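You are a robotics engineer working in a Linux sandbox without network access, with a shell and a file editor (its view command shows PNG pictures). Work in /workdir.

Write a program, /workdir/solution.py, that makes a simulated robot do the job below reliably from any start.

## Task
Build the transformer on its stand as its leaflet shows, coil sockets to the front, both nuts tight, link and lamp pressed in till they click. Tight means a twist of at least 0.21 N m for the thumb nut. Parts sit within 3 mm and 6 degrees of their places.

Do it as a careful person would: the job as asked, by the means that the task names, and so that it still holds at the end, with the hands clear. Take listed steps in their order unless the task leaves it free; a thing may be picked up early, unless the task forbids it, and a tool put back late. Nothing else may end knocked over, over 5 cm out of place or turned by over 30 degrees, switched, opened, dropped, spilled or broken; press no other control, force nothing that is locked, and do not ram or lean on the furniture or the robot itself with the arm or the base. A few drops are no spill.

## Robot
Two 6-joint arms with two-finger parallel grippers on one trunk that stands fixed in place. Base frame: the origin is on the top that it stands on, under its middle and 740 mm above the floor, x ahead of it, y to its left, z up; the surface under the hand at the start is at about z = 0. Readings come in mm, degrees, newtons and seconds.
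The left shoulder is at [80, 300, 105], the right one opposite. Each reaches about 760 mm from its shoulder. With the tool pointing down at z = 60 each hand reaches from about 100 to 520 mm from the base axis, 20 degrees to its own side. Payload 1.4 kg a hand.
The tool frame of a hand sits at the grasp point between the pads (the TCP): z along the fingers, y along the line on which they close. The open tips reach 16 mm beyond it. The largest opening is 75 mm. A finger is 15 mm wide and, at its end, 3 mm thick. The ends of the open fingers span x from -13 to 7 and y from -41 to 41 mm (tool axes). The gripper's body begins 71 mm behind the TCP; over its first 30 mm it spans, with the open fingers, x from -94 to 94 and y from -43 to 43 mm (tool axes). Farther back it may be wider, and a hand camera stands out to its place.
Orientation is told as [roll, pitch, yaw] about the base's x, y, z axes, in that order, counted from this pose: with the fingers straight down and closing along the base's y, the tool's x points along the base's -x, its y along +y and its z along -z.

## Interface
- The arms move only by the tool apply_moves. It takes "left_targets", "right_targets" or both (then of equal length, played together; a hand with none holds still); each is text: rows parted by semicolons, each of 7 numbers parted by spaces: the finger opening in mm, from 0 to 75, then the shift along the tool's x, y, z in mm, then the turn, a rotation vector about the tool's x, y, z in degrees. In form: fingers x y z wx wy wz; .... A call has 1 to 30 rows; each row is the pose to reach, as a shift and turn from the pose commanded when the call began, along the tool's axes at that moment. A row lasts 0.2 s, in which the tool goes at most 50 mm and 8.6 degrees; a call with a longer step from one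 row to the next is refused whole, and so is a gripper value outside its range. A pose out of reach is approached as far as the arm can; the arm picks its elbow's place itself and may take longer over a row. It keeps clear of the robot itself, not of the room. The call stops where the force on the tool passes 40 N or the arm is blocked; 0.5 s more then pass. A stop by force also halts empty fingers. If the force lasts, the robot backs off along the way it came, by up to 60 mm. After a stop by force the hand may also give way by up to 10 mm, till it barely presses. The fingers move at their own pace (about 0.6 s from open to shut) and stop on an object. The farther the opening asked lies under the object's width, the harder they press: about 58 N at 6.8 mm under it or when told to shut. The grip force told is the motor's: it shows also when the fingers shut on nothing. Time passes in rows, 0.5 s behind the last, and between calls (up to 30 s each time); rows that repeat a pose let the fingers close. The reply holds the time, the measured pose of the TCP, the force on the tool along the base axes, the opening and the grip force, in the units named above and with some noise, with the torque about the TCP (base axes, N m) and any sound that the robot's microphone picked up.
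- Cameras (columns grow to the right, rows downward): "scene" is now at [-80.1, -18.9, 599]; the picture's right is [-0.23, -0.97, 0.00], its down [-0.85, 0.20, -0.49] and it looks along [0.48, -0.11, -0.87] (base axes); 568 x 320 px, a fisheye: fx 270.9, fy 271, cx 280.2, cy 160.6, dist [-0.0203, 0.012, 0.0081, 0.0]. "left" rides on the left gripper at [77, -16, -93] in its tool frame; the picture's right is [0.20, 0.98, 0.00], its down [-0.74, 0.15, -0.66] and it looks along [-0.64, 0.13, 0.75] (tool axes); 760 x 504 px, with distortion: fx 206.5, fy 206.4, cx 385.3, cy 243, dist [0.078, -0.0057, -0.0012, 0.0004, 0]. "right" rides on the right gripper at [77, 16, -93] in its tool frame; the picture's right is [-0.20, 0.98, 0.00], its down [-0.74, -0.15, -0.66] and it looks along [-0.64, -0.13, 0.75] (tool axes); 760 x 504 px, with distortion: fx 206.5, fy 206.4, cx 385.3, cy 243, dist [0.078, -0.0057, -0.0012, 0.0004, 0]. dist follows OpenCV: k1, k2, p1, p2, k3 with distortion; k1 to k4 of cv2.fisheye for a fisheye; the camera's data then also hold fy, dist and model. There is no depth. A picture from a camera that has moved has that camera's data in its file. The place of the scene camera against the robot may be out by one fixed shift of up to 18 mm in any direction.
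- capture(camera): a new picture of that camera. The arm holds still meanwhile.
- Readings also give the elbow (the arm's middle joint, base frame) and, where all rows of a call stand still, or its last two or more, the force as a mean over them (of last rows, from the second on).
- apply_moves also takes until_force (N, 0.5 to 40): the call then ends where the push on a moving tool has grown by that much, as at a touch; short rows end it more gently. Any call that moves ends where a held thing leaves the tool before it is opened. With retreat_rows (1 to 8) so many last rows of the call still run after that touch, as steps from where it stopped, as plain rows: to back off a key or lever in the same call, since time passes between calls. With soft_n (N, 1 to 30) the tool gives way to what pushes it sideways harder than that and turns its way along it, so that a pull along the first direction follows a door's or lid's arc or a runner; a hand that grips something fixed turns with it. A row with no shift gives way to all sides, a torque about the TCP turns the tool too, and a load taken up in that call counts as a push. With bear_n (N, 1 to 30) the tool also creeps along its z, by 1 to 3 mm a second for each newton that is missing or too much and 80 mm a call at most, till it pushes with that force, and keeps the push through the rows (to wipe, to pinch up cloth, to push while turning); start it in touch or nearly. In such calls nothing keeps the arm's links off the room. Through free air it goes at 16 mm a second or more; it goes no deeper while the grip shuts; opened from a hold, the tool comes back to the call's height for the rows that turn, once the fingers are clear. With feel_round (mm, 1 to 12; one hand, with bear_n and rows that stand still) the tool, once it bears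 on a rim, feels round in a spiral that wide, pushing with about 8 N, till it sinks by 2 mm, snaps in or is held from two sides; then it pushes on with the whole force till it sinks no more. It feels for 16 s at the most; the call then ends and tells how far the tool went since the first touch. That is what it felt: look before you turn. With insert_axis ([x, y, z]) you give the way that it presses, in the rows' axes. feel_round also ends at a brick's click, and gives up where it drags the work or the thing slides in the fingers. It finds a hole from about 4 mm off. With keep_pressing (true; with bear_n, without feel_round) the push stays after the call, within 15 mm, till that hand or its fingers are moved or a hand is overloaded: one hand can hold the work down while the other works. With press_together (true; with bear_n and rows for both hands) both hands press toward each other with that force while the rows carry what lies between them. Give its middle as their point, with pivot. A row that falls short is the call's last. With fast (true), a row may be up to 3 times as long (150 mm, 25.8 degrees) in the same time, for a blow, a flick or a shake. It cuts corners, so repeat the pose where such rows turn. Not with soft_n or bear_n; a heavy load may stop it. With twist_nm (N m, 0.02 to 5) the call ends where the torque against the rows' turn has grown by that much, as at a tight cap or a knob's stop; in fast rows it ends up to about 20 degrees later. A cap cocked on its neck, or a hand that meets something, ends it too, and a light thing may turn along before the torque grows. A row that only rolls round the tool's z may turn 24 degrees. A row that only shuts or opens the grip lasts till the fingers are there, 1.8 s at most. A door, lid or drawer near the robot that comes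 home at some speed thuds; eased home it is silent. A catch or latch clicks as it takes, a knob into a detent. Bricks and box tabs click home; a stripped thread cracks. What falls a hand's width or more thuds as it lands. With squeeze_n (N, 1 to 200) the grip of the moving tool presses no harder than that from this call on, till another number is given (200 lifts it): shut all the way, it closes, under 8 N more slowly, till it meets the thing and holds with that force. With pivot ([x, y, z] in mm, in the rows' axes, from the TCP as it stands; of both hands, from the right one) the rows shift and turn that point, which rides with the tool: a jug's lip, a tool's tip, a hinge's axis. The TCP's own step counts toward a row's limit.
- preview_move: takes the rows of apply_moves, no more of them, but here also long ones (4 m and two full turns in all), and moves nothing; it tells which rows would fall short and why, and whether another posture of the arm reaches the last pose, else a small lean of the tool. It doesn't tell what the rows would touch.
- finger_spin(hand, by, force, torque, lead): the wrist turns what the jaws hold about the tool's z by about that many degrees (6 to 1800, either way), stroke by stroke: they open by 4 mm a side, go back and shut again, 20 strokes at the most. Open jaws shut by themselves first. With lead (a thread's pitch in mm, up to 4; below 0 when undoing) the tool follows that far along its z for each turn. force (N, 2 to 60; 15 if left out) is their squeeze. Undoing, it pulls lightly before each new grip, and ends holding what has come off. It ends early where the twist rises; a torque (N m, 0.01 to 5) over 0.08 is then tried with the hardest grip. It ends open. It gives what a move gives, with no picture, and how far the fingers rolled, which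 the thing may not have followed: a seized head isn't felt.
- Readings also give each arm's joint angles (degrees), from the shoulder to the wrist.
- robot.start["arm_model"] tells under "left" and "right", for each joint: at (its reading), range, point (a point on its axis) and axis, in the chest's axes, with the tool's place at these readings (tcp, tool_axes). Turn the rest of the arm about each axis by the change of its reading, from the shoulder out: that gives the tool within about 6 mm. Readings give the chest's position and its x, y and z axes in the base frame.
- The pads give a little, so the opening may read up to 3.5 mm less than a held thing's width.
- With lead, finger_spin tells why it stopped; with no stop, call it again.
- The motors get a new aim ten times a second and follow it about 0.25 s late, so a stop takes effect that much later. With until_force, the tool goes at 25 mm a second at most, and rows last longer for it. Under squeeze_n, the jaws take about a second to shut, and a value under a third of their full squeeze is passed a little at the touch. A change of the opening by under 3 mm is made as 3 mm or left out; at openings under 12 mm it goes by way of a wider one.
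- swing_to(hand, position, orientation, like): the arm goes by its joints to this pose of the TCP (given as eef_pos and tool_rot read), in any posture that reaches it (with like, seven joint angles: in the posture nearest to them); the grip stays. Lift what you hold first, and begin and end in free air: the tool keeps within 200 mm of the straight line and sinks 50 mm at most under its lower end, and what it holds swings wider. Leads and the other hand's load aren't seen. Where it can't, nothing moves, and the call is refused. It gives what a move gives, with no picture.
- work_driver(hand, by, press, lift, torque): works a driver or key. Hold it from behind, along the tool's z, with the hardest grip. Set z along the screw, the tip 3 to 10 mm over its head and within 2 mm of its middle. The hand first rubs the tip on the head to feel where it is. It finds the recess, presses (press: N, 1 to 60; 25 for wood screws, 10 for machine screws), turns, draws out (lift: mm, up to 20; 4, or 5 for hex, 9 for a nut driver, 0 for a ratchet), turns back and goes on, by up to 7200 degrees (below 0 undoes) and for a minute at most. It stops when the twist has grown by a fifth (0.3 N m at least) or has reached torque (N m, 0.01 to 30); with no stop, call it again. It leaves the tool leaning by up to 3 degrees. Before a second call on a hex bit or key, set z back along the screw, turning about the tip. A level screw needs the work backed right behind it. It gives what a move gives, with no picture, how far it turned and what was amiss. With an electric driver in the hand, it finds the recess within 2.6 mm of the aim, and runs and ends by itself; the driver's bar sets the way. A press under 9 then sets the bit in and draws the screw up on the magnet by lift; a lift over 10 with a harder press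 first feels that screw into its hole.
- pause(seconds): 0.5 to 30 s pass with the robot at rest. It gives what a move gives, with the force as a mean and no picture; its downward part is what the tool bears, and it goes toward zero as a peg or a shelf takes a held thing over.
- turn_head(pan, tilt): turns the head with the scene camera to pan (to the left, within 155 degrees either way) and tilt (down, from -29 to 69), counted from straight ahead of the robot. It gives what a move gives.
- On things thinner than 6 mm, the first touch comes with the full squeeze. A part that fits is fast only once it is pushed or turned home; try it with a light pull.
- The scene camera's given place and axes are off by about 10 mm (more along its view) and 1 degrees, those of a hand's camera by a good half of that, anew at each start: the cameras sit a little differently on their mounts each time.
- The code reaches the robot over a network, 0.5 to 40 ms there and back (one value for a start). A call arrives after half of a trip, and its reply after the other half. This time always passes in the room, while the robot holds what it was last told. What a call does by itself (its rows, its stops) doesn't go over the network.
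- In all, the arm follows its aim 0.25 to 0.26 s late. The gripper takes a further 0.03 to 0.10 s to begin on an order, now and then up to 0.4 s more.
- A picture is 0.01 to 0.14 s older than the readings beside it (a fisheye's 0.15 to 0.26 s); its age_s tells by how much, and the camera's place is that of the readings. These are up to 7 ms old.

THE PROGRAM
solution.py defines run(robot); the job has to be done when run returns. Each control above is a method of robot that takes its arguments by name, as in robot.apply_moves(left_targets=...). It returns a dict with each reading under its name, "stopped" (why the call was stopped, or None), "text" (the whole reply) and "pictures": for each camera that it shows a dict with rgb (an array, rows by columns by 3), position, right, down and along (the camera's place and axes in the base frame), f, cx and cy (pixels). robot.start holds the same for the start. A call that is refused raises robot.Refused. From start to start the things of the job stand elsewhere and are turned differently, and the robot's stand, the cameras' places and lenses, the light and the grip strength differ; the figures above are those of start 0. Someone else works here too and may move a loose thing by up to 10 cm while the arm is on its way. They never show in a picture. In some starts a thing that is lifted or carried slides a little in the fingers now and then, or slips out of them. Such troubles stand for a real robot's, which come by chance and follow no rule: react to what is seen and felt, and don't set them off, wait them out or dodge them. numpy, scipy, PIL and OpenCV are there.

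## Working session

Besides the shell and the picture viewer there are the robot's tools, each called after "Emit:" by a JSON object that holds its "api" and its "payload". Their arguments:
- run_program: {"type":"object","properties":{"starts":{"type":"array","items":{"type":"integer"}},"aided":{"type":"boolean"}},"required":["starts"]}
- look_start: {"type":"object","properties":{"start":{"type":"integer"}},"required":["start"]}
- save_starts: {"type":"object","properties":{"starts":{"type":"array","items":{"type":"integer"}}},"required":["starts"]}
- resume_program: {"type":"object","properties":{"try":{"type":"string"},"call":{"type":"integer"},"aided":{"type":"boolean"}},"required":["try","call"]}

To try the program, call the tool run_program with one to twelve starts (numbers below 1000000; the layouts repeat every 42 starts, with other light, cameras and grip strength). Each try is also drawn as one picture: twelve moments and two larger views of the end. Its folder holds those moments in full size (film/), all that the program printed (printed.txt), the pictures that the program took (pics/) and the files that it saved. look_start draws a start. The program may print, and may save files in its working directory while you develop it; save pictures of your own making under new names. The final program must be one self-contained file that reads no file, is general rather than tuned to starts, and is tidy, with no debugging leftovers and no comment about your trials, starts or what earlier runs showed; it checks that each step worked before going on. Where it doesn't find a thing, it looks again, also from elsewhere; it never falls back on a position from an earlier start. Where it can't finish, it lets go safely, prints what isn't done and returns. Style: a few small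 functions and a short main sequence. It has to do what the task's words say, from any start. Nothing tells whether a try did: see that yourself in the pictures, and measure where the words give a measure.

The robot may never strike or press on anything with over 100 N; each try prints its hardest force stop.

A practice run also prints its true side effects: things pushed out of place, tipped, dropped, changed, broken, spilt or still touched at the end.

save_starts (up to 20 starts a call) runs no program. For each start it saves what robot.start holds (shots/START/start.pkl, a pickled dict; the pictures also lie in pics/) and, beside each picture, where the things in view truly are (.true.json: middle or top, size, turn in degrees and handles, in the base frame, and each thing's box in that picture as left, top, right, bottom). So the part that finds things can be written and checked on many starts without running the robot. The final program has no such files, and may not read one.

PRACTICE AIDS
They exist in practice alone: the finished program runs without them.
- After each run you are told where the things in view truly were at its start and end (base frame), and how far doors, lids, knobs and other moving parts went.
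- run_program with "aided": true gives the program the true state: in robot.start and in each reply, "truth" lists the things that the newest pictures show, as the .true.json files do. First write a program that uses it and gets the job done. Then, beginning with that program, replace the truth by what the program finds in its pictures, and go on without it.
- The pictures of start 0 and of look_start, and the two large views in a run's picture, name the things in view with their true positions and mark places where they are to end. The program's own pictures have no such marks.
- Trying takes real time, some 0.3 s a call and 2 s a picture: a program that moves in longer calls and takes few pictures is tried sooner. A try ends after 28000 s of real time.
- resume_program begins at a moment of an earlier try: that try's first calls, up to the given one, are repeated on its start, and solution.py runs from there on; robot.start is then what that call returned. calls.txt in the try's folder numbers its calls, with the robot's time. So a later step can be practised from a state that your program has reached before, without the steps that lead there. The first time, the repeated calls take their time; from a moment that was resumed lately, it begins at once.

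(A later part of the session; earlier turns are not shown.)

View /workdir/pics/s.png

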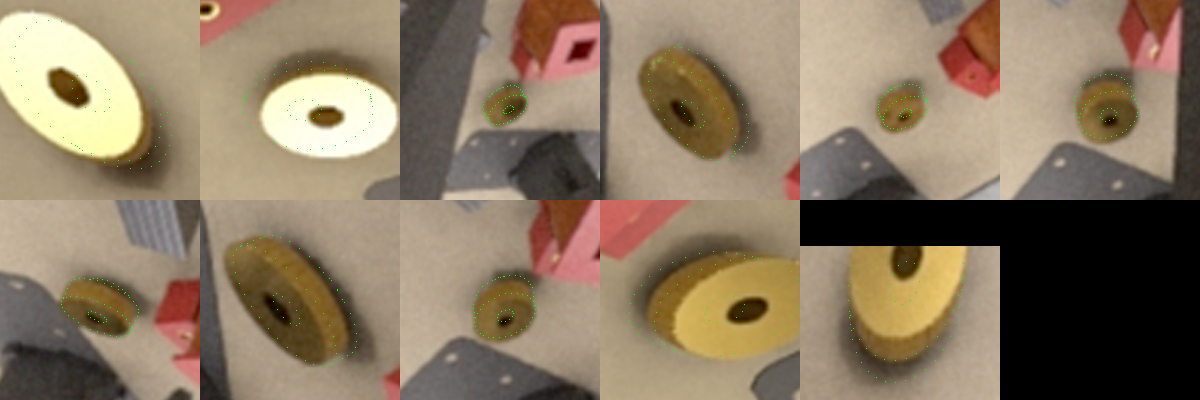

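```bash
cd /workdir && ls src dev && wc -l src/* && cat dev/mk.sh && cat dev/ed.py && cat src/a_geom* src/b_shapes* src/c_view*
```

```text
dev:
ba.py
ba24b.pkl
cal24.pkl
colours.pkl
e2.py
ed.py
exp_arm.py
fake.py
geo.py
kin.py
lib.py
m1.py
mk.sh
models.py
o1.txt
o2.txt
old
probe2.pkl
resume.txt
sheet.py
stands.pkl
u1.py
u10.py
u11.py
u12.py
u2.py
u3.py
u4.py
u5.py
u6.py
u7.py
u8.py
u9.py
v1.py
v2.py
v3.py
v4.py
v5.py
v6.py
v7.py
v8.py
v9.py
vis.py
w1.py
w2.py
w3.py
w4.py
x1.py
x2.py
x3.py
x4.py
x5.py
x6.py
x7.py
x8.py
x9.py
x_aided.py
x_survey.py
y1.py
y2.py
y3.py
y4.py
y5.py
y6.py
y7.py
y8.py
z1.py
z10.py
z11.py
z12.py
z13.py
z14.py
z15.py
z16.py
z17.py
z18.py
z19.py
z2.py
z20.py
z21.py
z22.py
z23.py
z24.py
z25.py
z26.py
z27.py
z28.py
z29.py
z3.py
z30.py
z31.py
z32.py
z4.py
z5.py
z6.py
z7.py
z8.py
z9.py
zoom.py

src:
a_geom.py
b_shapes.py
c_view.py
d_find.py
e_terrain.py
f_arm.py
g_things.py
h_cell.py
i_plan.py
j_skills.py
k_nuts.py
m_main.py
z_dev.py
  152 src/a_geom.py
  133 src/b_shapes.py
  159 src/c_view.py
  230 src/d_find.py
   69 src/e_terrain.py
  277 src/f_arm.py
   80 src/g_things.py
  194 src/h_cell.py
   94 src/i_plan.py
  156 src/j_skills.py
  125 src/k_nuts.py
  134 src/m_main.py
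   96 src/z_dev.py
 1899 total
#!/bin/bash
cat /workdir/src/[a-z]_*.py "$@" > /workdir/solution.py && python -m py_compile /workdir/solution.py
def sub(f,a,b):
    f='/workdir/src/'+f.removesuffix('.py')+'.py'; s=open(f).read(); assert s.count(a)==1,(f,s.count(a),a); open(f,'w').write(s.replace(a,b))
def between(f,a,b,new):
    f='/workdir/src/'+f.removesuffix('.py')+'.py'; s=open(f).read(); i=s.index(a); j=s.index(b,i) if b else len(s); open(f,'w').write(s[:i]+new+s[j:])
"""Build the demountable transformer on its stand, guided by the cameras.

Units are mm, degrees, N and s. Poses are 4x4 matrices in a world frame that is tied to the stand.
"""
from collections import namedtuple
from contextlib import suppress
from copy import copy
from itertools import product
from operator import itemgetter

import cv2
import numpy as np
from scipy.optimize import least_squares
from scipy.spatial import ConvexHull
from scipy.spatial.transform import Rotation

inv, norm, first = np.linalg.inv, np.linalg.norm, itemgetter(0)
X, Y, Z = 0, 1, 2
EYE = np.eye(4)
RNG = np.random.default_rng(0)


class Failed(Exception):
    """A step did not work out."""


# ---------------------------------------------------------------- poses

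def pose(position=(0, 0, 0), rotation=np.eye(3)):
    T = np.tile(EYE, np.broadcast_shapes(np.shape(position)[:-1], np.shape(rotation)[:-2]) + (1, 1))
    T[..., :3, :3], T[..., :3, 3] = rotation, position
    return T


def shift(x=0., y=0., z=0.):
    return pose(np.stack(np.broadcast_arrays(x, y, z), -1))


def turn(axis, degrees):
    angle, i, j = np.radians(degrees), (axis + 1) % 3, (axis + 2) % 3
    T = np.tile(EYE, np.shape(angle) + (1, 1))
    T[..., i, i] = T[..., j, j] = np.cos(angle)
    T[..., j, i], T[..., i, j] = np.sin(angle), -np.sin(angle)
    return T


def twist(v):
    """The pose given by a shift and a rotation vector."""
    v = np.asarray(v, float)
    return pose(v[..., :3], Rotation.from_rotvec(v[..., 3:], degrees=True).as_matrix())


def untwist(T):
    return np.concatenate([T[..., :3, 3], Rotation.from_matrix(T[..., :3, :3]).as_rotvec(degrees=True)], -1)


def apply(T, points):
    return points @ np.swapaxes(T[..., :3, :3], -1, -2) + T[..., None, :3, 3]


def unit(v):
    return v / (norm(v, axis=-1, keepdims=True) + 1e-12)


def apart(A, B):
    """Distance and angle between two poses."""
    d = untwist(inv(A) @ B)
    return norm(d[..., :3], axis=-1), norm(d[..., 3:], axis=-1)


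def above(T, height):
    return shift(z=height) @ T


def spread(*sigmas):
    return np.diag(np.square(np.array(sigmas, float)))


# ---------------------------------------------------------------- arm kinematics

DOWN = turn(Y, 180)
SHOULDER = {"right": np.array([60., -300, 105]), "left": np.array([60., 300, 105])}
MIRRORED = {"right": np.ones(6), "left": np.array([-1, 1, 1, 1, -1, -1])}
LIMITS = np.array([[-148, -88, 24, -88, -88, -118], [173, 118, 175, 88, 88, 118.]])
PARKED = np.array([-60., -10, 85, 78, 0, 0])
LINKS = [(shift(), Z, 1, 0), (shift(20), Y, 1, 0), (shift(z=264), Y, 1, -90),
         (shift(245, 0, 60), Y, 1, -90), (shift(z=-74), X, -1, 0), (shift(), Z, -1, 0)]
TOOL = shift(-44, 0, -166.3) @ DOWN
MASSES = [(1, (0, 0, 132), 1.47), (2, (122, 0, 54), .98), (3, (20, 0, -55), .47), (4, (0, 0, -20), .4), (5, (-10, 0, -90), .7)]
# For the right arm: balls (centre, radius) round its hand, and capsules (ends, radius) round the trunk and the parked left arm.
HAND_BALLS = np.array([(78, 17, -114, 23), (-44, 0, -140, 34), (-44, 0, -200, 44), (-8, -36, -2, 25), (-8, 36, -2, 25),
                       *product((-80, -10), (-42, 42), [-64], [30])], float)
TRUNK = [((60, -375, 34), (60, -225, 34), 36), ((60, 225, 34), (60, 375, 34), 36), ((46, 0, 0), (-212, 0, 586), 14),
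         ((3, 0, 0), (3, 0, 20), 50), ((70, 317, 105), (70, 317, 106), 43), ((70, 317, 105), (47, 277, 365), 32)]


def link_frames(side, q):
    frames = [pose(SHOULDER[side])]
    for j, (offset, axis, sign, zero) in enumerate(LINKS):
        frames.append(frames[-1] @ offset @ turn(axis, sign * q[..., j] + zero))
    return frames[1:]


def forward(side, q):
    return link_frames(side, q)[-1] @ TOOL


def backward(side, T):
    """Joint angles for tool poses; outside the limits where there are none."""
    wrist = T @ inv(TOOL)
    x, y, z = np.moveaxis(wrist[..., :3, 3] - SHOULDER[side], -1, 0)
    q1 = np.degrees(np.arctan2(y, x))
    M = turn(Z, -q1) @ wrist
    pitch = np.arctan2(M[..., 0, 2], M[..., 2, 2])
    out, up, fore = np.hypot(x, y) - 20 + 74 * np.sin(pitch), z + 74 * np.cos(pitch), np.hypot(245, 60)
    d = np.hypot(out, up)
    q2 = np.arctan2(out, up) - np.arccos(np.clip((264 ** 2 + d * d - fore ** 2) / (2 * 264 * d), -1, 1))
    q3 = np.pi + np.arctan2(60, 245) - np.arccos(np.clip((264 ** 2 + fore ** 2 - d * d) / (2 * 264 * fore), -1, 1))
    rest = [q2, q3, pitch - q2 - q3 + np.pi, np.arcsin(np.clip(M[..., 1, 2], -1, 1)), -np.arctan2(M[..., 1, 0], M[..., 1, 1])]
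    return np.stack([q1] + [np.degrees(a) for a in rest], -1)


def distance_to_line(points, a, b):
    span = np.subtract(b, a)
    along = np.clip(((points - a) * span).sum(-1) / (span ** 2).sum(-1), 0, 1)
    return norm(points - a - along[..., None] * span, axis=-1)


def joint_room(side, q):
    """About how many degrees are left before a joint meets its stop or the hand meets the robot."""
    q = q * MIRRORED[side]
    frames = link_frames("right", q)
    balls = np.concatenate([apply(frames[5] @ TOOL, HAND_BALLS[:, :3]), apply(frames[4], np.array([[81., 0, 0]]))], -2)
    shoulder, over, elbow = (apply(frames[1], np.array([[0., 0, z]])) for z in (0, 1, 264))
    gaps = [distance_to_line(balls, a, b) - radius for a, b, radius in TRUNK + [(shoulder, over, 43), (shoulder, elbow, 32)]]
    gap = (np.min(gaps, 0) - np.r_[HAND_BALLS[:, 3], 38]).min(-1)
    return np.minimum(np.minimum(q - LIMITS[0], LIMITS[1] - q).min(-1), gap / 2 - 2)


def joint_torques(side, q, loads):
    """Torques (N m) of forces, each given as (link, point on that link, force)."""
    frames, torques = link_frames(side, q), np.zeros(np.shape(q))
    for link, point, force in loads:
        at = apply(frames[link], np.array([point], float))[..., 0, :]
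        for j in range(link + 1):
            axis = LINKS[j][2] * frames[j][..., :3, LINKS[j][1]]
            torques[..., j] += (axis * np.cross(at - frames[j][..., :3, 3], force)).sum(-1) / 1000
    return torques


def own_weight(side, q):
    return joint_torques(side, q, [(link, point, (0, 0, -9.81 * mass)) for link, point, mass in MASSES])


# ---------------------------------------------------------------- shapes

def pm(half):
    return -half, half


def box(xs, ys, zs):
    return np.array([(x, y, z) for x in xs for y in ys for z in zs], float)


def ring(x, y, radius, z, n=16):
    a = np.arange(n) * 2 * np.pi / n
    return np.c_[x + radius * np.cos(a), y + radius * np.sin(a), np.full(n, z)]


def rod(x, y, *radii_at_heights, n=16):
    return np.vstack([ring(x, y, radius, z, n) for radius, z in radii_at_heights])


def skin(corners, step):
    """Points spread over the surface of a convex solid."""
    points = [corners]
    for a, b, c in corners[ConvexHull(corners).simplices]:
        n = int(2 * max(norm(b - a), norm(c - a), norm(c - b)) / step) + 1
        u, v = np.mgrid[:n + 1, :n + 1].reshape(2, -1) / n
        points.append((a + np.outer(u, b - a) + np.outer(v, c - a))[u + v < 1.001])
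    points = np.vstack(points)
    return points[np.unique(np.round(points / step), axis=0, return_index=True)[1]]


class Shape:
    """Convex solids, each (colour, corners[, edge radius]), and the rims of holes in upward and downward faces."""

    def __init__(self, solids, holes=(), holes_below=()):
        self.solids = [(s[0], s[1]) for s in solids]
        self.corners = np.vstack([s[1] for s in solids])
        self.middle = (self.corners.min(0) + self.corners.max(0)) / 2
        self.reach = norm(self.corners - self.middle, axis=1).max()
        self.colours = list(dict.fromkeys(s[0] for s in solids))
        self.skins = [skin(s[1], max(3, self.reach / 12)) for s in solids]
        hulls = [ConvexHull(s[1]) for s in solids]
        planes = [np.unique(h.equations.round(5), axis=0) for h in hulls]
        self.planes, self.first = np.vstack(planes), np.cumsum([0] + [len(p) for p in planes[:-1]])
        lines = [(a, b, facing, facing, 0) for rims, facing in ((holes, EYE[Z, :3]), (holes_below, -EYE[Z, :3]))
                 for rim in rims for a, b in zip(rim, np.roll(rim, 1, 0))]
        for hull, solid in zip(hulls, solids):
            normals = hull.equations[:, :3]
            lines += [(*hull.points[np.delete(hull.simplices[f], k)], normals[f], normals[g], sum(solid[2:]))
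                      for f, others in enumerate(hull.neighbors) for k, g in enumerate(others)
                      if g > f and normals[f] @ normals[g] < .9995]
        self.sample_edges(lines)

    def sample_edges(self, lines, step=2.5):
        rows = []
        for a, b, left, right, radius in lines:
            length = norm(b - a)
            n = max(1, round(length / step))
            rows += [np.r_[a + t * (b - a), unit(b - a), left, right, radius, length / n]
                     for t in (np.arange(n) + .5) / n if min(t, 1 - t) * length >= radius]
        rows = np.array(rows)
        P, left, right = rows[:, :3], rows[:, 6:9], rows[:, 9:12]
        filled = sum((self.depth(P + .2 * (u * left + v * right)) < 0) * 1 for u in pm(1) for v in pm(1))
        rows = rows[np.where((left * right).sum(1) < .3, filled % 2 == 1, self.depth(P + .2 * (left + right)) > 0)]
        self.points, self.along, self.left, self.right, self.radius, self.length = np.split(rows, [3, 6, 9, 12, 13], 1)
        self.sharp = abs((self.left * self.right).sum(1) - .875) > .12499

    def depth(self, points):
        """About the distance from the shape, below zero inside it."""
        return np.maximum.reduceat(points @ self.planes[:, :3].T + self.planes[:, 3], self.first, axis=-1).min(-1)

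    def hides(self, eye, points):
        e, p = (v @ self.planes[:, :3].T + self.planes[:, 3] + .15 for v in (eye, points))
        t = e / np.where(e == p, 1e-9, e - p)
        enter = np.maximum.reduceat(np.where(e > 0, np.where(p > 0, 2, t), 0), self.first, axis=1)
        leave = np.minimum.reduceat(np.where((e <= 0) & (p > 0), t, 1), self.first, axis=1)
        return (enter < leave).any(1)

    def outline(self, eye):
        """Indices and places of the edge samples that show from the eye."""
        sight = eye - self.points
        a, b = (self.left * sight).sum(1) > 0, (self.right * sight).sum(1) > 0
        k = np.flatnonzero((a != b) | (a & self.sharp))
        k = k[~self.hides(eye, self.points[k])]
        outward, grazing = self.left[k] + self.right[k], unit(np.cross(self.along[k], sight[k]))
        grazing *= np.sign((grazing * outward).sum(1, keepdims=True))
        return k, self.points[k] + self.radius[k] * (np.where((a != b)[k, None], grazing, unit(outward)) - outward)


PLATE_TOP, POST_Y, POST_TOP, LEG_Y, SOCKET_X, SOCKET_TOP = 15, 76, 133.5, 35, -35, 24
MIRROR = None
PINS = [(MIRROR, rod(0, y, (1, 0), (2, 3), (2, 15), n=8)) for y in pm(9.5)]
STAND = Shape([("green", box(pm(62), pm(95), (0, PLATE_TOP)), 2)]
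              + [("steel", rod(0, y, (4, PLATE_TOP), (4, POST_TOP))) for y in pm(POST_Y)]
              + [("green", box((11.5 * s, 15.5 * s), pm(30), (PLATE_TOP, 20.5)), .7) for s in pm(1)]
              + [("green", box(pm(9.5), (46.5 * s, 50.5 * s), (PLATE_TOP, 20.5)), .7) for s in pm(1)]
              + [("green", box((59 * s, 84.4 * s), (58 * t, 82.6 * t), (0, 1.2))) for s in pm(1) for t in pm(1)])
CORE = Shape([("iron", box(pm(10), pm(45), (0, 20)))] + [("iron", box(pm(10), (25 * s, 45 * s), (0, 70))) for s in pm(1)])
YOKE = Shape([("iron", box(pm(10), pm(45), (0, 20)))])
BAR = Shape([("steel", box(pm(12), pm(90), (10, 12))), (MIRROR, box(pm(12), pm(90), (0, 10)))], [ring(0, y, 4.8, 12) for y in pm(POST_Y)])
NUT = Shape([("brass", rod(0, 0, (15, 5), (15, 15), n=32)), ("brass", rod(0, 0, (9, 0), (9, 5), n=24))],
            [ring(0, 0, 4.1, 15, 12)], [ring(0, 0, 4.1, 0, 12)])
LINK = Shape([("yellow", box(pm(6), pm(15), (15, 36)), 1.5)] + PINS)
LAMP = Shape([("white", box(pm(8), pm(15), (13.2, 31.5)), 1), ("brass", rod(0, 0, (5.4, 31.5), (5.4, 38), n=12)),
              (MIRROR, rod(0, 0, (4.8, 40.4), (6, 43), (5.8, 45.7), (4.3, 48.2), (1.5, 49.8), n=12))] + PINS)
HOLDER = Shape([("beech", box(pm(22), pm(56), (0, 20)))], [ring(0, a + b, 2.7, 20, 8) for a in pm(31) for b in pm(9.5)])


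def coil_shape(colour):
    return Shape([(colour, box(pm(24), pm(24), (44, 46))), ("copper", box(pm(20.3), pm(20.3), (2, 44))),
                  (colour, box((-45, -24), pm(19), (0, SOCKET_TOP))), (colour, box(pm(24), pm(24), (0, 2)))],
                 [box(pm(10.5), pm(10.5), [46])[[0, 1, 3, 2]]] + [ring(SOCKET_X, y, 2.25, SOCKET_TOP, 8) for y in pm(9.5)])


FINGER = np.vstack([box((-5.5, 6.5), (0, 3), [16]), box((-20, 7.5), (0, 5.5), [0]), box((-90, 8), (0, 22), [-48]), box((-97, 8), (2, 23), [-62])])
PALM = [box((-100, 12), pm(43), (-100, -62)), rod(-44, 0, (33, -100), (33, -130), (45, -150), (45, -200)),
        box((10, 94), pm(33), (-130, -76))]
FINGER_SHAPE = Shape([("iron", FINGER + [0, -1, 0]), ("iron", FINGER + [1, 2, 1])])
FINGER_SKIN = np.vstack([p[(p[:, Z] > -25) == fine] for fine, step in ((True, 3), (False, 7)) for p in [skin(FINGER, step)]])
PALM_SKIN = np.vstack([skin(corners, 11) for corners in PALM])
WRIST_SKIN = apply(turn(Y, 90), skin(rod(0, 0, (36, 30), (36, 97), n=12), 16))


def hand_points(opening):
    finger = FINGER_SKIN + [0, opening / 2, 0]
    return np.vstack([finger, finger * [1, -1, 1], PALM_SKIN])


def with_wrist(points, tools, q):
    """Where points of the tool's frame and those of the wrist's motor are, for tool poses and their joint angles."""
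    wrists = tools @ inv(TOOL) @ turn(Z, q[..., 5])
    return np.concatenate([apply(np.float32(tools), np.float32(points)), apply(np.float32(wrists), np.float32(WRIST_SKIN))], -2)


# ---------------------------------------------------------------- pictures and edge fitting

def sample(image, uv):
    n = uv.size // 2
    grid = np.pad(np.float32(uv).reshape(n, 2), ((0, 256 - n % 256), (0, 0))).reshape(-1, 256, 2)
    found = cv2.remap(image, grid, None, cv2.INTER_CUBIC, borderMode=cv2.BORDER_REPLICATE)
    return found.reshape(-1, 3)[:n].reshape(uv.shape[:-1] + (3,))


def given_pose(picture):
    return pose(picture["position"], Rotation.from_matrix(np.array([picture[k] for k in ("right", "down", "along")]).T).as_matrix())


OPPONENT = np.array([[.58, .58, .58], [1.06, -1.06, 0], [.61, .61, -1.22]], np.float32).T


class View:
    """A picture, its camera's pose, and what rides in front of that camera as (shape, pose in the camera's frame)."""

    def __init__(self, picture, camera, riders=()):
        self.picture, self.pose, self.riders, self.table, self.ruled_out = picture, camera, [], None, []
        self.image = cv2.GaussianBlur(picture["rgb"].astype(np.float32), (0, 0), .6) @ OPPONENT
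        self.open = np.ones(self.image.shape[:2], np.uint8)
        for shape, T in riders:
            self.add_rider(shape, T)

    def add_rider(self, shape, T):
        self.riders.append((shape, T))
        for points in shape.skins:
            uv, seen = self.project(apply(T, points))
            if seen.any():
                outline = cv2.convexHull(uv.clip(-2000, 2000).astype(np.int32))
                cv2.polylines(cv2.fillConvexPoly(self.open, outline, 0), [outline], True, 0, 7)

    def colours(self, uv):
        return (sample(self.image, uv) @ inv(OPPONENT)).clip(0)

    def project(self, points):
        """Pixels of points in the camera's frame, and whether they lie in the picture."""
        x, y, z = np.moveaxis(points, -1, 0)
        p, r = self.picture, np.hypot(x, y) + 1e-9
        d = p["dist"]
        if p["model"] == "fisheye":
            t = np.arctan2(r, z)
            u, v = np.array([x, y]) * t * np.polyval([d[3], d[2], d[1], d[0], 1], t * t) / r
        else:
            x, y = np.array([x, y]) / np.maximum(z, r / 3)
            s = x * x + y * y
            k = np.polyval([d[4], d[1], d[0], 1], s)
            u, v = x * k + 2 * d[2] * x * y + d[3] * (s + 2 * x * x), y * k + d[2] * (s + 2 * y * y) + 2 * d[3] * x * y
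        uv = np.stack([p["f"] * u + p["cx"], p["fy"] * v + p["cy"]], -1)
        return uv, (z > .45 * r) & (uv > 4).all(-1) & (uv < np.array(self.open.shape[::-1]) - 5).all(-1)

    def shows(self, points):
        """Pixels of points in the camera's frame, and whether they lie in the picture and beside the riders."""
        uv, seen = self.project(points)
        seen[seen] = self.open[tuple(uv[seen].astype(int).T[::-1])] > 0
        return uv, seen

    def hidden(self, points, others):
        """Which points (camera frame) lie behind the riders or behind other (shape, world pose) pairs."""
        hidden = np.zeros(len(points), bool)
        for shape, T in self.riders + [(shape, inv(self.pose) @ T) for shape, T in others]:
            near = ~hidden & (norm(np.cross(unit(points), apply(T, shape.middle[None])), axis=1) < shape.reach)
            if near.any():
                hidden[near] = shape.hides(inv(T)[:3, 3], apply(inv(T), points[near]))
        return hidden

    def clearness(self, points, others):
        """How well the picture shows points on the bench, from 0 to 1."""
        local = apply(inv(self.pose), points)
        return (self.shows(local)[1] & ~self.hidden(local, others)) * np.minimum(1, 200 ** 2 * self.pose[Z, 3] / norm(local, axis=1) ** 3)

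    def edges(self, shape, T, others):
        """The edge samples in sight: points on the shape, pixels, directions across the edge, weights."""
        M = inv(self.pose) @ T
        k, points = shape.outline(inv(M)[:3, 3])
        uv, seen = self.project(apply(M, points))
        seen[seen] = ~self.hidden(apply(M, points[seen]), others)
        k, points, uv = k[seen], points[seen], uv[seen]
        along = self.project(apply(M, points + shape.along[k] * shape.length[k]))[0] - uv
        return points, uv, unit(along)[:, ::-1] * [-1, 1], np.minimum(norm(along, axis=1) / 3, 1)

    def nearest_edges(self, uv, across, reach):
        """How far off the nearest clear edge in the picture lies, and how clear it is."""
        steps, n = np.arange(-reach - 1, reach + 1.01, .5), np.arange(len(uv))
        beside = np.arange(-1, 2)[:, None] * (across[:, None, None, ::-1] * [-1, 1])
        profile = sample(self.image, uv[:, None, None] + steps[:, None, None] * across[:, None, None] + beside).mean(2)
        slope = norm(profile[:, 2:] - profile[:, :-2], axis=2)
        inner = slope[:, 1:-1]
        score = (inner >= slope[:, :-2]) * (inner > slope[:, 2:]) * inner / (inner + 20) * np.exp(-.5 * (steps[2:-2] / (.6 * reach)) ** 2)
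        i = score.argmax(1)
        a, b, c = slope[n, i], slope[n, i + 1], slope[n, i + 2]
        offset = steps[i + 2] + .25 * (a - c) / np.minimum(a - 2 * b + c, -1e-6)
        return np.clip(offset, -reach, reach), (score[n, i] > 0) * b * b / (b * b + 100)


def sightings(views, group, T, others):
    """(view, points in the group's frame, pixels, across, weights) for a rigid group of (shape, pose) at pose T."""
    for view in views:
        found = [view.edges(shape, T @ G, [(s, T @ H) for s, H in group if H is not G] + list(others)) for shape, G in group]
        points = np.vstack([apply(G, f[0]) for (_, G), f in zip(group, found)])
        if len(points) > 5:
            yield (view, points, *(np.concatenate([f[i] for f in found]) for i in (1, 2, 3)))


class Fit:
    """A group's pose, drawn from a guess onto the edges in the pictures; share is the part of its outline that was found."""

    def __init__(self, views, group, guess, prior, covariance, others=(), reaches=(5, 3, 2, 2)):
        self.pose, self.share, self.support, self.information = guess, 0., 0., np.zeros((6, 6))
        for reach in reaches:
            seen = list(sightings(views, group, self.pose, others))
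            if seen:
                self.step(seen, reach, prior, inv(covariance))

    def step(self, seen, reach, prior, stiffness):
        nudges, rows = self.pose @ twist(np.eye(6) * .05), []
        for view, points, uv, across, weights in seen:
            offset, clear = view.nearest_edges(uv, across, reach)
            moved = view.project(apply(inv(view.pose) @ nudges, points))[0] - uv
            rows.append(np.c_[(moved * across).sum(-1).T / .05, -offset, clear * weights, weights])
        J, (miss, clear, weights) = np.vstack(rows)[:, :6], np.vstack(rows)[:, 6:].T
        change, off = np.zeros(6), untwist(inv(prior) @ self.pose)
        for i in range(6):
            w = clear / (1 + ((miss + J @ change) / max(.4, reach * .5 * .7 ** i)) ** 2) ** 2
            self.information = J.T @ (J * w[:, None])
            change = -np.linalg.solve(self.information + stiffness, J.T @ (w * miss) + stiffness @ off)
        self.pose = self.pose @ twist(change)
        self.support = (clear * (abs(miss + J @ change) < .8)).sum()
        self.share = self.support / weights.sum()


def promising(view, group, centre, covariance, others, count, samples):
    """Of many random poses about the centre, those that lay the outline best on edges."""
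    for _, points, uv, across, weights in sightings([view], group, centre, others):
        k = slice(None, None, 1 + len(points) // 400)
        poses = centre @ twist(RNG.multivariate_normal(np.zeros(6), covariance, samples))
        pixels = view.project(apply(inv(view.pose) @ poses, points[k]))[0]
        doubt = np.median(norm(pixels - uv[k], axis=-1))
        if doubt > 1.5:
            gap = min(3., doubt / 8 + .7)
            soft = cv2.GaussianBlur(view.image, (0, 0), gap)
            slope = norm(sample(soft, pixels + gap * across[k]) - sample(soft, pixels - gap * across[k]), axis=-1)
            return list(poses[np.argsort(-(slope / (slope + 25)) @ weights[k])[:count]])
    return []


def align(view, group, prior, covariance, others=(), rounds=1):
    """Fit a group whose pose is known only roughly. Further rounds try out what the best fit leaves loose."""
    fits, centre, doubt = [Fit([view], group, prior, prior, covariance, others)], prior, covariance
    for _ in range(rounds):
        guesses = promising(view, group, centre, doubt, others, 1 + rounds, 200 + 300 * rounds ** 2)
        fits += [Fit([view], group, guess, prior, covariance, others, (12, 8, 5, 3, 2, 2)[3 - rounds:]) for guess in guesses]
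        best = max(fits, key=lambda fit: fit.share)
        centre, doubt = best.pose, inv(best.information / (8 * best.support + 1) + inv(covariance))
    return max(fits, key=lambda fit: fit.share)
```

```bash
cd /workdir && cat src/d_find* src/e_terrain* src/g_things*
```

```text
# ---------------------------------------------------------------- finding things by colour and outline

# Mean and spread of brightness, red against green and blue against green: logarithms, relative to the bench top.
COLOURS = {"bench": (-.08, -.003, .012, .2, .024, .04), "side bench": (0, -.11, .21, .2, .022, .03), "sheen": (-.35, -.09, .19, .3, .03, .05),
           "iron": (-.95, -.035, .06, .27, .05, .08), "green": (-.7, -.22, .11, .25, .04, .05),
           "steel": (.05, -.06, .14, .35, .025, .035), "white": (.2, -.065, .145, .3, .026, .036),
           "red": (-.9, 1.05, 0, .3, .25, .17), "blue": (-.75, -.42, .72, .3, .15, .18),
           "copper": (-1.05, .65, -.55, .25, .13, .2), "brass": (-.55, .15, -.62, .28, .05, .16),
           "yellow": (-.35, .17, -1.25, .25, .05, .3), "beech": (-.22, .155, -.18, .25, .04, .06)}
UPRIGHT, UPSIDE_DOWN = [shift()], [turn(Y, 180)]
ON_FACE, ON_END = [turn(Y, 90), turn(Y, -90)], [turn(X, 90), turn(X, -90)]
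SURE = .35


def bench_colour(view):
    """The colour of the bench top, the commonest brownish one in front of the robot."""
    grid = np.mgrid[120:480:6, -300:300:6, :1].reshape(3, -1).T
    uv, seen = view.shows(apply(inv(view.pose), grid))
    r, g, b = view.colours(uv[seen]).T
    brown = (r > 1.25 * b) & (r > 1.03 * g) & (r < 1.35 * g)
    return np.median([r[brown], g[brown], b[brown]], 1)


def colour_misfits(view, uv):
    rgb = view.colours(uv)
    logs, glare = np.log((rgb + 8) / (view.table + 8)), ((rgb.min(-1, keepdims=True) - 145) / 70).clip(0, 1)
    features = np.stack([logs.mean(-1), logs[..., 0] - logs[..., 1], logs[..., 2] - logs[..., 1]], -1)
    features = np.float32(features + glare * (COLOURS["white"][:3] - features))
    misfit = {name: 3 * np.log1p((((features - np.float32(c[:3])) / np.float32(c[3:])) ** 2).sum(-1) / 3) for name, c in COLOURS.items()}
    misfit["iron"] = np.minimum(misfit["iron"], misfit.pop("sheen") + 1)
    return {name: values + 99 * (name in view.ruled_out) for name, values in misfit.items()}


def colour_scores(view, uv, colours):
    """From -1 to 1: how much the pixels look like each of the colours."""
    misfit = colour_misfits(view, uv)
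    ground, best = np.minimum(misfit["bench"], misfit["side bench"]), np.min(list(misfit.values()), 0)
    return np.stack([0 * best if c is MIRROR else np.minimum((ground - misfit[c]) / 1.5, 1.5 - (misfit[c] - best) / 2).clip(-1, 1)
                     for c in colours], -1)


def likeness(views, shape, T, others):
    """How well the colours in the pictures agree with a shape at pose T, and the share of it in sight. Lit faces count most."""
    painted = [(shape.colours.index(c), skin) for (c, _), skin in zip(shape.solids, shape.skins) if c is not MIRROR]
    points = np.vstack([skin + .8 * unit(skin.mean(0) - skin) for _, skin in painted])
    colour = np.concatenate([[c] * len(skin) for c, skin in painted])
    weights = np.where(shape.depth(points + 2 * T[Z, :3]) > 0, 1, .3)
    sums, counts, total = np.zeros(len(shape.colours)), np.zeros(len(shape.colours)), 1e-9
    for view in views:
        M = inv(view.pose) @ T
        eye = inv(M)[:3, 3]
        k = np.flatnonzero(~shape.hides(eye, points + 2 * unit(eye - points)))
        uv, seen = view.shows(apply(M, points[k]))
        seen[seen] = ~view.hidden(apply(M, points[k[seen]]), others)
        total, k = total + weights[k].sum(), k[seen]
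        if len(k):
            np.add.at(sums, colour[k], weights[k] * colour_scores(view, uv[seen], shape.colours)[np.arange(len(k)), colour[k]])
            np.add.at(counts, colour[k], weights[k])
    worst = (sums / (counts + 1e-9))[counts > 3].min(initial=1)
    return sums.sum() / (counts.sum() + 1e-9) * np.clip(worst + 1.2, .2, 1), counts.sum() / total


def standing_out(views, shape, T, others):
    """The share of the top round a resting shape that differs from it in colour."""
    corners = apply(T, shape.corners)
    outline = cv2.convexHull(np.float32(corners[:, None, :2] + ring(0, 0, 9, 0)[:, :2]).reshape(-1, 2))[:, 0]
    around = np.vstack([np.linspace(a, b, int(norm(b - a) / 4) + 1) for a, b in zip(outline, np.roll(outline, 1, 0))])
    alike = [[False]]
    for view in views:
        local = apply(inv(view.pose), np.c_[around, np.full(len(around), corners[:, Z].min())])
        uv, seen = view.shows(local)
        alike.append(colour_scores(view, uv[seen & ~view.hidden(local, others + [(shape, T)])], shape.colours[:1])[:, 0] > .5)
    return 1 - np.concatenate(alike).mean()


def rating(views, shape, fit, others):
    agreement, in_sight = likeness(views, shape, fit.pose, others)
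    return fit.share * agreement * min(1, in_sight / .4) * standing_out(views, shape, fit.pose, others) ** 2


class Chart:
    """A level grid over the bench on which pictures and shapes are projected."""

    def __init__(self, centre, half, step, height):
        n = np.int32(np.broadcast_to(half, 2) / step)
        self.origin, self.step, self.height = centre[:2] - n * step, step, height
        self.points = np.moveaxis(np.mgrid[:2 * n[0] + 1, :2 * n[1] + 1, :1][..., 0], 0, -1) * step + np.r_[self.origin, height]

    def draw(self, image, eye, corners, value):
        sight = corners - eye
        cast = eye + sight * ((eye[Z] - self.height) / np.maximum(-sight[:, Z], 5))[:, None]
        cv2.fillConvexPoly(image, cv2.convexHull(np.int32((cast[:, 1::-1] - self.origin[::-1]) / self.step * 8)), value, shift=3)

    def covered(self, view, things):
        mask = np.zeros(self.points.shape[:2], np.uint8)
        for shape, T in things:
            for _, corners in shape.solids:
                self.draw(mask, view.pose[:3, 3], apply(T, corners), 1)
        return cv2.dilate(mask, np.ones((3, 3))) > 0

    def scores(self, view, colours, others):
        """Colour scores, zero where the view is blocked or known things account for it."""
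        uv, seen = view.shows(apply(inv(view.pose), self.points))
        scores = colour_scores(view, uv, colours) * seen[..., None]
        for shape, T in others:
            mask = self.covered(view, [(shape, T)])
            if mask.any():
                theirs = colour_scores(view, uv[mask], shape.colours).max(-1, keepdims=True)
                scores[mask] = (scores[mask] - theirs.clip(0)).clip(0) * (theirs < 0)
                seen &= ~mask | (scores.max(-1) > 0)
        return scores.astype(np.float32), seen

    def stencil(self, eye, shape, T):
        """One layer for each of the shape's colours, with a negative border."""
        labels = np.zeros(self.points.shape[:2], np.uint8)
        for colour, corners in sorted(shape.solids, key=lambda s: -norm(apply(T, s[1]).mean(0) - eye)):
            self.draw(labels, eye, apply(T, corners), shape.colours.index(colour) + 1)
        layers = np.float32(labels[..., None] == np.arange(1, len(shape.colours) + 1))
        return np.dstack([layers, -np.float32((cv2.dilate(labels, np.ones((5, 5))) > 0) & (labels == 0))])


def resting(shape, rest, floor=0.):
    """The shape in that attitude, centred over the origin and standing on the floor."""
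    corners = apply(rest, shape.corners)
    return shift(*-(corners.min(0) + corners.max(0))[:2] / 2, floor - corners[:, Z].min()) @ rest


def blobs(views, shape, rest, others, centre, half, level):
    """The likeliest places of a shape, by its colours as seen from straight above."""
    step = max(2.5, shape.reach / 20)
    chart = Chart(centre, half, step, apply(rest, shape.solids[0][1])[:, Z].max())
    total, weight = 0, 1e-7
    for view in views:
        scores, seen = chart.scores(view, shape.colours, others)
        near = (seen * view.pose[Z, 3] / norm(chart.points - view.pose[:3, 3], axis=-1) ** 3)[..., None]
        total, weight = total + near * scores, weight + near
    small = Chart(np.zeros(2), shape.reach + 3 * step, step, chart.height)
    stencils = [small.stencil(np.array([0, 0, 1e5]), shape, turn(Z, yaw) @ rest) for yaw in range(0, 360, 10)]
    n = len(small.points) // 2
    scores = np.pad(with_border(total / weight * level[cells_of(chart.points)][..., None]), ((n, n), (n, n), (0, 0)))
    heat = np.max([cv2.matchTemplate(scores, s, cv2.TM_CCORR) / s.clip(0).sum() for s in stencils], 0)
    peaks = np.argwhere((heat >= cv2.dilate(heat, np.ones((n | 1, n | 1)))) & (heat > max(.03, .3 * heat.max())))
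    return [chart.points[i, j] for i, j in sorted(peaks, key=lambda p: -heat[tuple(p)])[:8]]


def with_border(scores):
    """Adds the layer that meets a stencil's border."""
    return np.float32(np.dstack([scores, scores[..., 0].clip(0)]))


def best_views(views, point, others, count=3):
    around = point + box(pm(15), pm(15), (0, 10))

    def worth(view):
        local = apply(inv(view.pose), around)
        return (view.shows(local)[1] & ~view.hidden(local, others)).mean() * view.pose[Z, 3] / norm(local[0]) ** 2
    return [view for view in sorted(views, key=worth, reverse=True)[:count] if worth(view) > 0]


def match(views, shape, rest, others, spot, yaws):
    """The best poses of a resting shape near a spot, by the colours under its stencil."""
    step, slack = max(1.5, shape.reach / 30), 12
    half = 1.5 * shape.reach + 5 * step
    inner, outer = Chart(spot, half, step, spot[Z]), Chart(spot, half + slack * step, step, spot[Z])
    poses = shift(*spot[:2]) @ turn(Z, yaws) @ rest
    total = 0
    for view in views:
        scores = with_border(outer.scores(view, shape.colours, others)[0])
        total += np.array([cv2.matchTemplate(scores, inner.stencil(view.pose[:3, 3], shape, T), cv2.TM_CCORR) for T in poses])
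    best, found = total.max((1, 2)), []
    for k in np.argsort(-best):
        if best[k] > max(0, .75 * best.max()) and all(abs((yaws[k] - yaws[j] + 180) % 360 - 180) > 40 for j, _ in found):
            cell = np.array(np.unravel_index(total[k].argmax(), total[k].shape))
            found.append((k, shift(*outer.origin - inner.origin + cell * step) @ poses[k]))
    return [T for _, T in found[:4]]


def level_spread(T, slide, spin, rise=1., lean=.7):
    """Covariance, in its own frame, of a thing that may slide and spin on a level top."""
    R = np.kron(np.eye(2), T[:3, :3])
    return R.T @ spread(slide, slide, rise, lean, lean, spin) @ R


def ruling_out(view, colour):
    view = copy(view)
    view.ruled_out = [colour]
    return view


def search(views, shape, rests, others, centre, half, ground, yaws=np.arange(0, 360, 6), rise=1., lean=.7):
    """(rating, pose) of the best match of a shape in the area, where the ground has the height that its rest asks for."""
    def level(rest):
        return abs(ground.ravel() - apply(rest, shape.corners)[:, Z].min()) < 7

    def examine(views, rest, spot):
        near, found = best_views(views, spot, others), []
        for guess in match(near, shape, rest, others, spot, yaws) if near and level(rest)[cells_of(spot)] else []:
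            fit = Fit(near, [(shape, EYE)], guess, guess, level_spread(guess, 8, 10, rise, lean), others, (8, 5, 3, 2, 2))
            if level(rest)[cells_of(apply(fit.pose, np.vstack(shape.skins)))].mean() > .7:
                found.append((rating(near, shape, fit, others), fit.pose))
        return found

    found, readings = [(0., None)], [views]
    if shape.colours[0] in ("iron", "steel", "white"):
        readings.append([ruling_out(view, "side bench") for view in views])
    for views, rest in product(readings, rests):
        for spot in blobs(views, shape, rest, others, centre, half, level(rest)):
            found += examine(views, rest, spot)
            if max(map(first, found)) > SURE:
                return max(found + [f for other in rests if other is not rest for f in examine(views, other, spot)], key=first)
    return max(found, key=first)


def onto_green(view, stand, covariance):
    """The camera pose, within the given doubt, that lays the stand's plate best on the green in the picture."""
    pixels = np.moveaxis(np.indices(view.open.shape)[::-1], 0, -1)
    green = colour_scores(view, pixels, ["green"] * 3) * view.open[..., None]
    grid = np.mgrid[-84:85:7, -119:120:7, :1].reshape(3, -1).T + [0, 0, PLATE_TOP]
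    depth = STAND.depth(grid - [0, 0, 1])
    points, sign = apply(stand, grid[abs(depth - 6) > 6]), np.where(depth < 0, 1, -1)[abs(depth - 6) > 6]
    mean, doubt = np.zeros(6), 2 * covariance
    for _ in range(10):
        tries = RNG.multivariate_normal(mean, doubt, 400)
        uv, seen = view.project(apply(inv(view.pose @ twist(tries)), points))
        score = (sample(np.float32(green), uv)[..., 0] * seen) @ sign - (tries @ inv(covariance) * tries).sum(1)
        best = tries[np.argsort(-score)[:40]]
        mean, doubt = best.mean(0), .8 * np.cov(best.T) + .2 * doubt
    return view.pose @ twist(mean)


# ---------------------------------------------------------------- obstacles

MAP_ORIGIN, MAP_SIZE = np.array([-250, -900]), (1050, 1800)


def cells_of(points):
    i, j = (np.int32(points[..., k] - MAP_ORIGIN[k] + .5).clip(0, MAP_SIZE[k] - 1) for k in (X, Y))
    return i * MAP_SIZE[Y] + j


def disc(width):
    return cv2.getStructuringElement(cv2.MORPH_ELLIPSE, (int(width) | 1,) * 2)


def raised(ground, solids):
    """A copy of a height map with convex solids standing on it."""
    top = ground.copy()
    for corners in sorted(solids, key=lambda c: c[:, Z].max()):
        outline = cv2.convexHull(np.int32((corners[:, 1::-1] - MAP_ORIGIN[::-1]) * 8))
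        cv2.fillConvexPoly(top, outline, float(corners[:, Z].max()), shift=3)
    return np.maximum(top, ground)


def robot_ground(bases):
    """Heights of the feet of the robot's arms and mast, given where each arm's base frame truly lies."""
    solids = [apply(base, corners + SHOULDER[side] * [1, 1, 0]) for side, base in bases.items()
              for corners in (box(pm(33), pm(97), (0, 8)), rod(0, 0, (44, 0), (44, 50)))]
    return raised(np.zeros(MAP_SIZE, np.float32), solids + [apply(bases["right"], rod(25, 0, (50, 0), (50, 50)))])


def clutter(views, things):
    """Maps of the places where the pictures show something unknown, and of those where they show the bare bench."""
    chart = Chart(MAP_ORIGIN + np.array(MAP_SIZE) / 2, np.array(MAP_SIZE) / 2, 2.5, 1)
    bare, seen = 0, 0
    for view in views:
        uv, shown = view.shows(apply(inv(view.pose), chart.points))
        shown &= ~chart.covered(view, things) & (norm(chart.points - view.pose[:3, 3], axis=-1) < 3 * view.pose[Z, 3])
        bench = np.zeros(shown.shape, np.uint8)
        bench[shown] = colour_scores(view, uv[shown], ["iron", "white", "green", "red", "blue", "beech"]).max(-1) < 0
        bare, seen = bare + np.int32(cv2.morphologyEx(bench, cv2.MORPH_OPEN, disc(3))), seen + shown
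    return [cv2.resize(np.uint8(m), MAP_SIZE[::-1], interpolation=cv2.INTER_NEAREST) for m in ((seen > 0) & (bare <= seen / 4), bare > seen / 2)]


def boards(cluttered, bare, stand):
    """Heights of the big things. Whatever isn't bare bench behind the stand is taken for a board that leans back."""
    behind = np.arange(MAP_SIZE[X])[:, None] + MAP_ORIGIN[X] - stand[X, 3]
    solid = cv2.morphologyEx(cluttered | ((bare == 0) & (behind > 195)), cv2.MORPH_CLOSE, disc(7))
    flat = cv2.morphologyEx(solid * (behind <= 150), cv2.MORPH_OPEN, np.ones((80, 80)))
    leaning = cv2.morphologyEx(solid * (behind > 150), cv2.MORPH_OPEN, np.ones((41, 61)))
    return np.float32(flat * 40 + (np.cumsum(leaning, 0) * 2.8).clip(0, 280))


class Terrain:
    """Height maps of the obstacles, grown by a few margins, each with a penalty for breaking it."""
    MARGINS = (1.5, .8, 1000), (4, 1.2, 30), (9, 6, 8), (18, 15, 2)

    def __init__(self, ground, things, litter):
        self.top = raised(ground, [apply(T, corners) for shape, T in things for _, corners in shape.solids])
        self.layers = [(np.float32(litter).ravel() * 16, 20)]
        for wide, high, cost in self.MARGINS:
            grown = cv2.dilate(self.top, disc(2 * wide))
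            self.layers.append(((grown + np.where(grown > 2, high, 1)).ravel(), cost))

    def penalty(self, points):
        """For each set of points, the sum of the penalties that it earns."""
        cells = cells_of(points)
        return sum(cost * (points[..., Z] < heights[cells]).any(-1) for heights, cost in self.layers)


# ---------------------------------------------------------------- the things of the job

PAD = np.array([(x, 0, z) for x in np.arange(-19.5, 7) for z in np.arange(-19.5, 16) if x > .9 * z - 20])


class Hold:
    """Grips (tool poses on a shape) for pinches given as (centre, closing axis); the slighter a grip, the more it costs."""

    def __init__(self, shape, rests, width, pinches, clearance=10, cost=0):
        self.width, self.opening, self.hand = width, width + clearance, hand_points(width + clearance)
        across = {X: turn(Z, 90), Y: EYE, Z: turn(X, 90)}
        ways = turn(Y, np.arange(0, 360, 7.5))[:, None, None] @ turn(Z, [[0], [180]]) @ shift(z=-np.array([0, 4, 8, 10.5, 12.5, 14.5, 17]))
        grips = np.vstack([shift(*centre) @ across[axis] @ ways.reshape(-1, 4, 4) for centre, axis in pinches])
        near = hand_points(width + 4)[::2]
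        grips = grips[[shape.depth(apply(T, near)).min() > .9 for T in grips]]
        touch = np.array([shape.depth(apply(T, PAD + [0, width / 2 - .8, 0])) < 0 for T in grips])
        centres = touch @ PAD / (touch.sum(1, keepdims=True) + 1e-9)
        firm = (touch * norm(PAD - centres[:, None], axis=-1)).sum(1) ** (1 / 3)
        lever = abs(apply(grips, centres[:, None])[:, 0] - shape.middle)[:, Y] * abs(grips[:, X, Y])
        clear = np.any([apply(rest @ grips, near[::2])[..., Z].min(1) > .8 for rest in rests], 0)
        keep = clear & (firm > .42 * firm.max())
        self.grips, self.costs = grips[keep], (cost + 25 * (1 - firm / firm.max()) + (lever / 8) ** 2)[keep]

    def matches(self, width):
        return -4.5 < width - self.width < 3


class Thing:
    """A part goes to its place on its mate; it comes down over the last entry mm and must fit at span mm to either side.

    It stands proud by so many mm till it is screwed or pressed home. Its rests are the attitudes in which it can be found,
    the usual one first. It looks the same after each of its turns.
    """

    def __init__(self, name, shape, rests=UPRIGHT, mate=None, place=EYE, entry=0., span=0., holds=(), turns=(0, 180), mass=0., proud=0.):
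        self.name, self.shape, self.mate, self.place, self.entry, self.span, self.proud = name, shape, mate, place, entry, span, proud
        self.rests, self.turns = [above(resting(shape, rest), rest[Z, 3]) for rest in rests], turn(Z, turns)
        self.weight = np.array([0, 0, 9.81 * mass])
        self.holds = [Hold(shape, [rest @ T for rest in self.rests for T in self.turns[:2]], *hold) for hold in holds]
        self.lose(None)

    def lose(self, near, views=()):
        """Forget where it is. It was last near that pose, and these pictures were taken since."""
        self.pose, self.last_seen, self.views, self.seated = None, near, list(views), False

    def target(self):
        return (self.mate.pose if self.mate.seated else self.mate.target()) @ self.place

    def levelled(self):
        """Its pose when seated, without the errors in height and tilt, which its support rules out."""
        return self.target() @ twist(untwist(inv(self.target()) @ self.pose) * [1, 1, 0, 0, 0, 1])


class Nut(Thing):
    """A thumb nut, with the arm and grip that turn it, the angle of its facets and the bias in its measured height.

    One that lies hub up is first stood on its rim, where the hand can bring it only with a slight lean.
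    """

    def __init__(self, name, stand, y):
        rests, turns = turn(Y, [0, 90, 96, 180]), np.arange(0, 360, 15).reshape(2, -1).T.ravel()
        super().__init__(name, NUT, rests, stand, shift(0, y, 117.5), 16.5, 0, [(30, [((0, 0, 7.5), Y)])], turns, .05, 8)
        self.arm, self.grip, self.angle, self.bias = None, None, 0., 0.


def parts_list(stand):
    """The parts in the order of the leaflet."""
    core = Thing("core", CORE, UPRIGHT + ON_FACE[:1], stand, shift(z=15.5), 5.5, 30, [(20, [((0, LEG_Y, 60), Y), ((0, 0, 10), X)])], mass=.55)
    red, blue = (Thing(colour + " coil", coil_shape(colour), UPRIGHT + ON_END + ON_FACE[:1] + UPSIDE_DOWN, core, shift(0, y, 20), 50, 14, [(48, [((0, 0, 42), X), ((0, 0, 42), Y)])], [0], .22)
                 for colour, y in (("red", LEG_Y), ("blue", -LEG_Y)))
    yoke = Thing("yoke", YOKE, UPRIGHT, stand, shift(z=85.5), 0, 20, [(20, [((0, 0, 10), X)])], mass=.27)
    bar = Thing("clamp bar", BAR, UPRIGHT, stand, shift(z=105.5), 28.5, POST_Y, [(24, [((0, y, 6), X) for y in (0, 30, 55)])], mass=.13)
    nuts = [Nut(side + " nut", stand, y) for side, y in (("left", POST_Y), ("right", -POST_Y))]
    link = Thing("link", LINK, ON_FACE[:1] + [shift(z=5.5)] + ON_END[:1], red, shift(SOCKET_X, 0, SOCKET_TOP - 15), 15, 9.5,
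                 [(30, [((0, 0, 26), Y)]), (30, [((0, 0, 26), Y)], 6, 15), (21, [((5, y, 25.5), Z) for y in (-10, -4, -2, 0, 2, 4, 10)], 8, 15)], proud=4)
    lamp = Thing("lamp", LAMP, ON_FACE[:1] + ON_END[:1], blue, shift(SOCKET_X, 0, SOCKET_TOP - 13.2), 13.2, 9.5,
                 [(30, [((0, 0, 22.5), Y)]), (30, [((0, 0, 22.5), Y)], 6, 15), (18.3, [((6, y, 22.35), Z) for y in (-13, -10, 10, 13)], 8, 15)], proud=4)
    return [core, red, blue, yoke, bar, *nuts, link, lamp]
```

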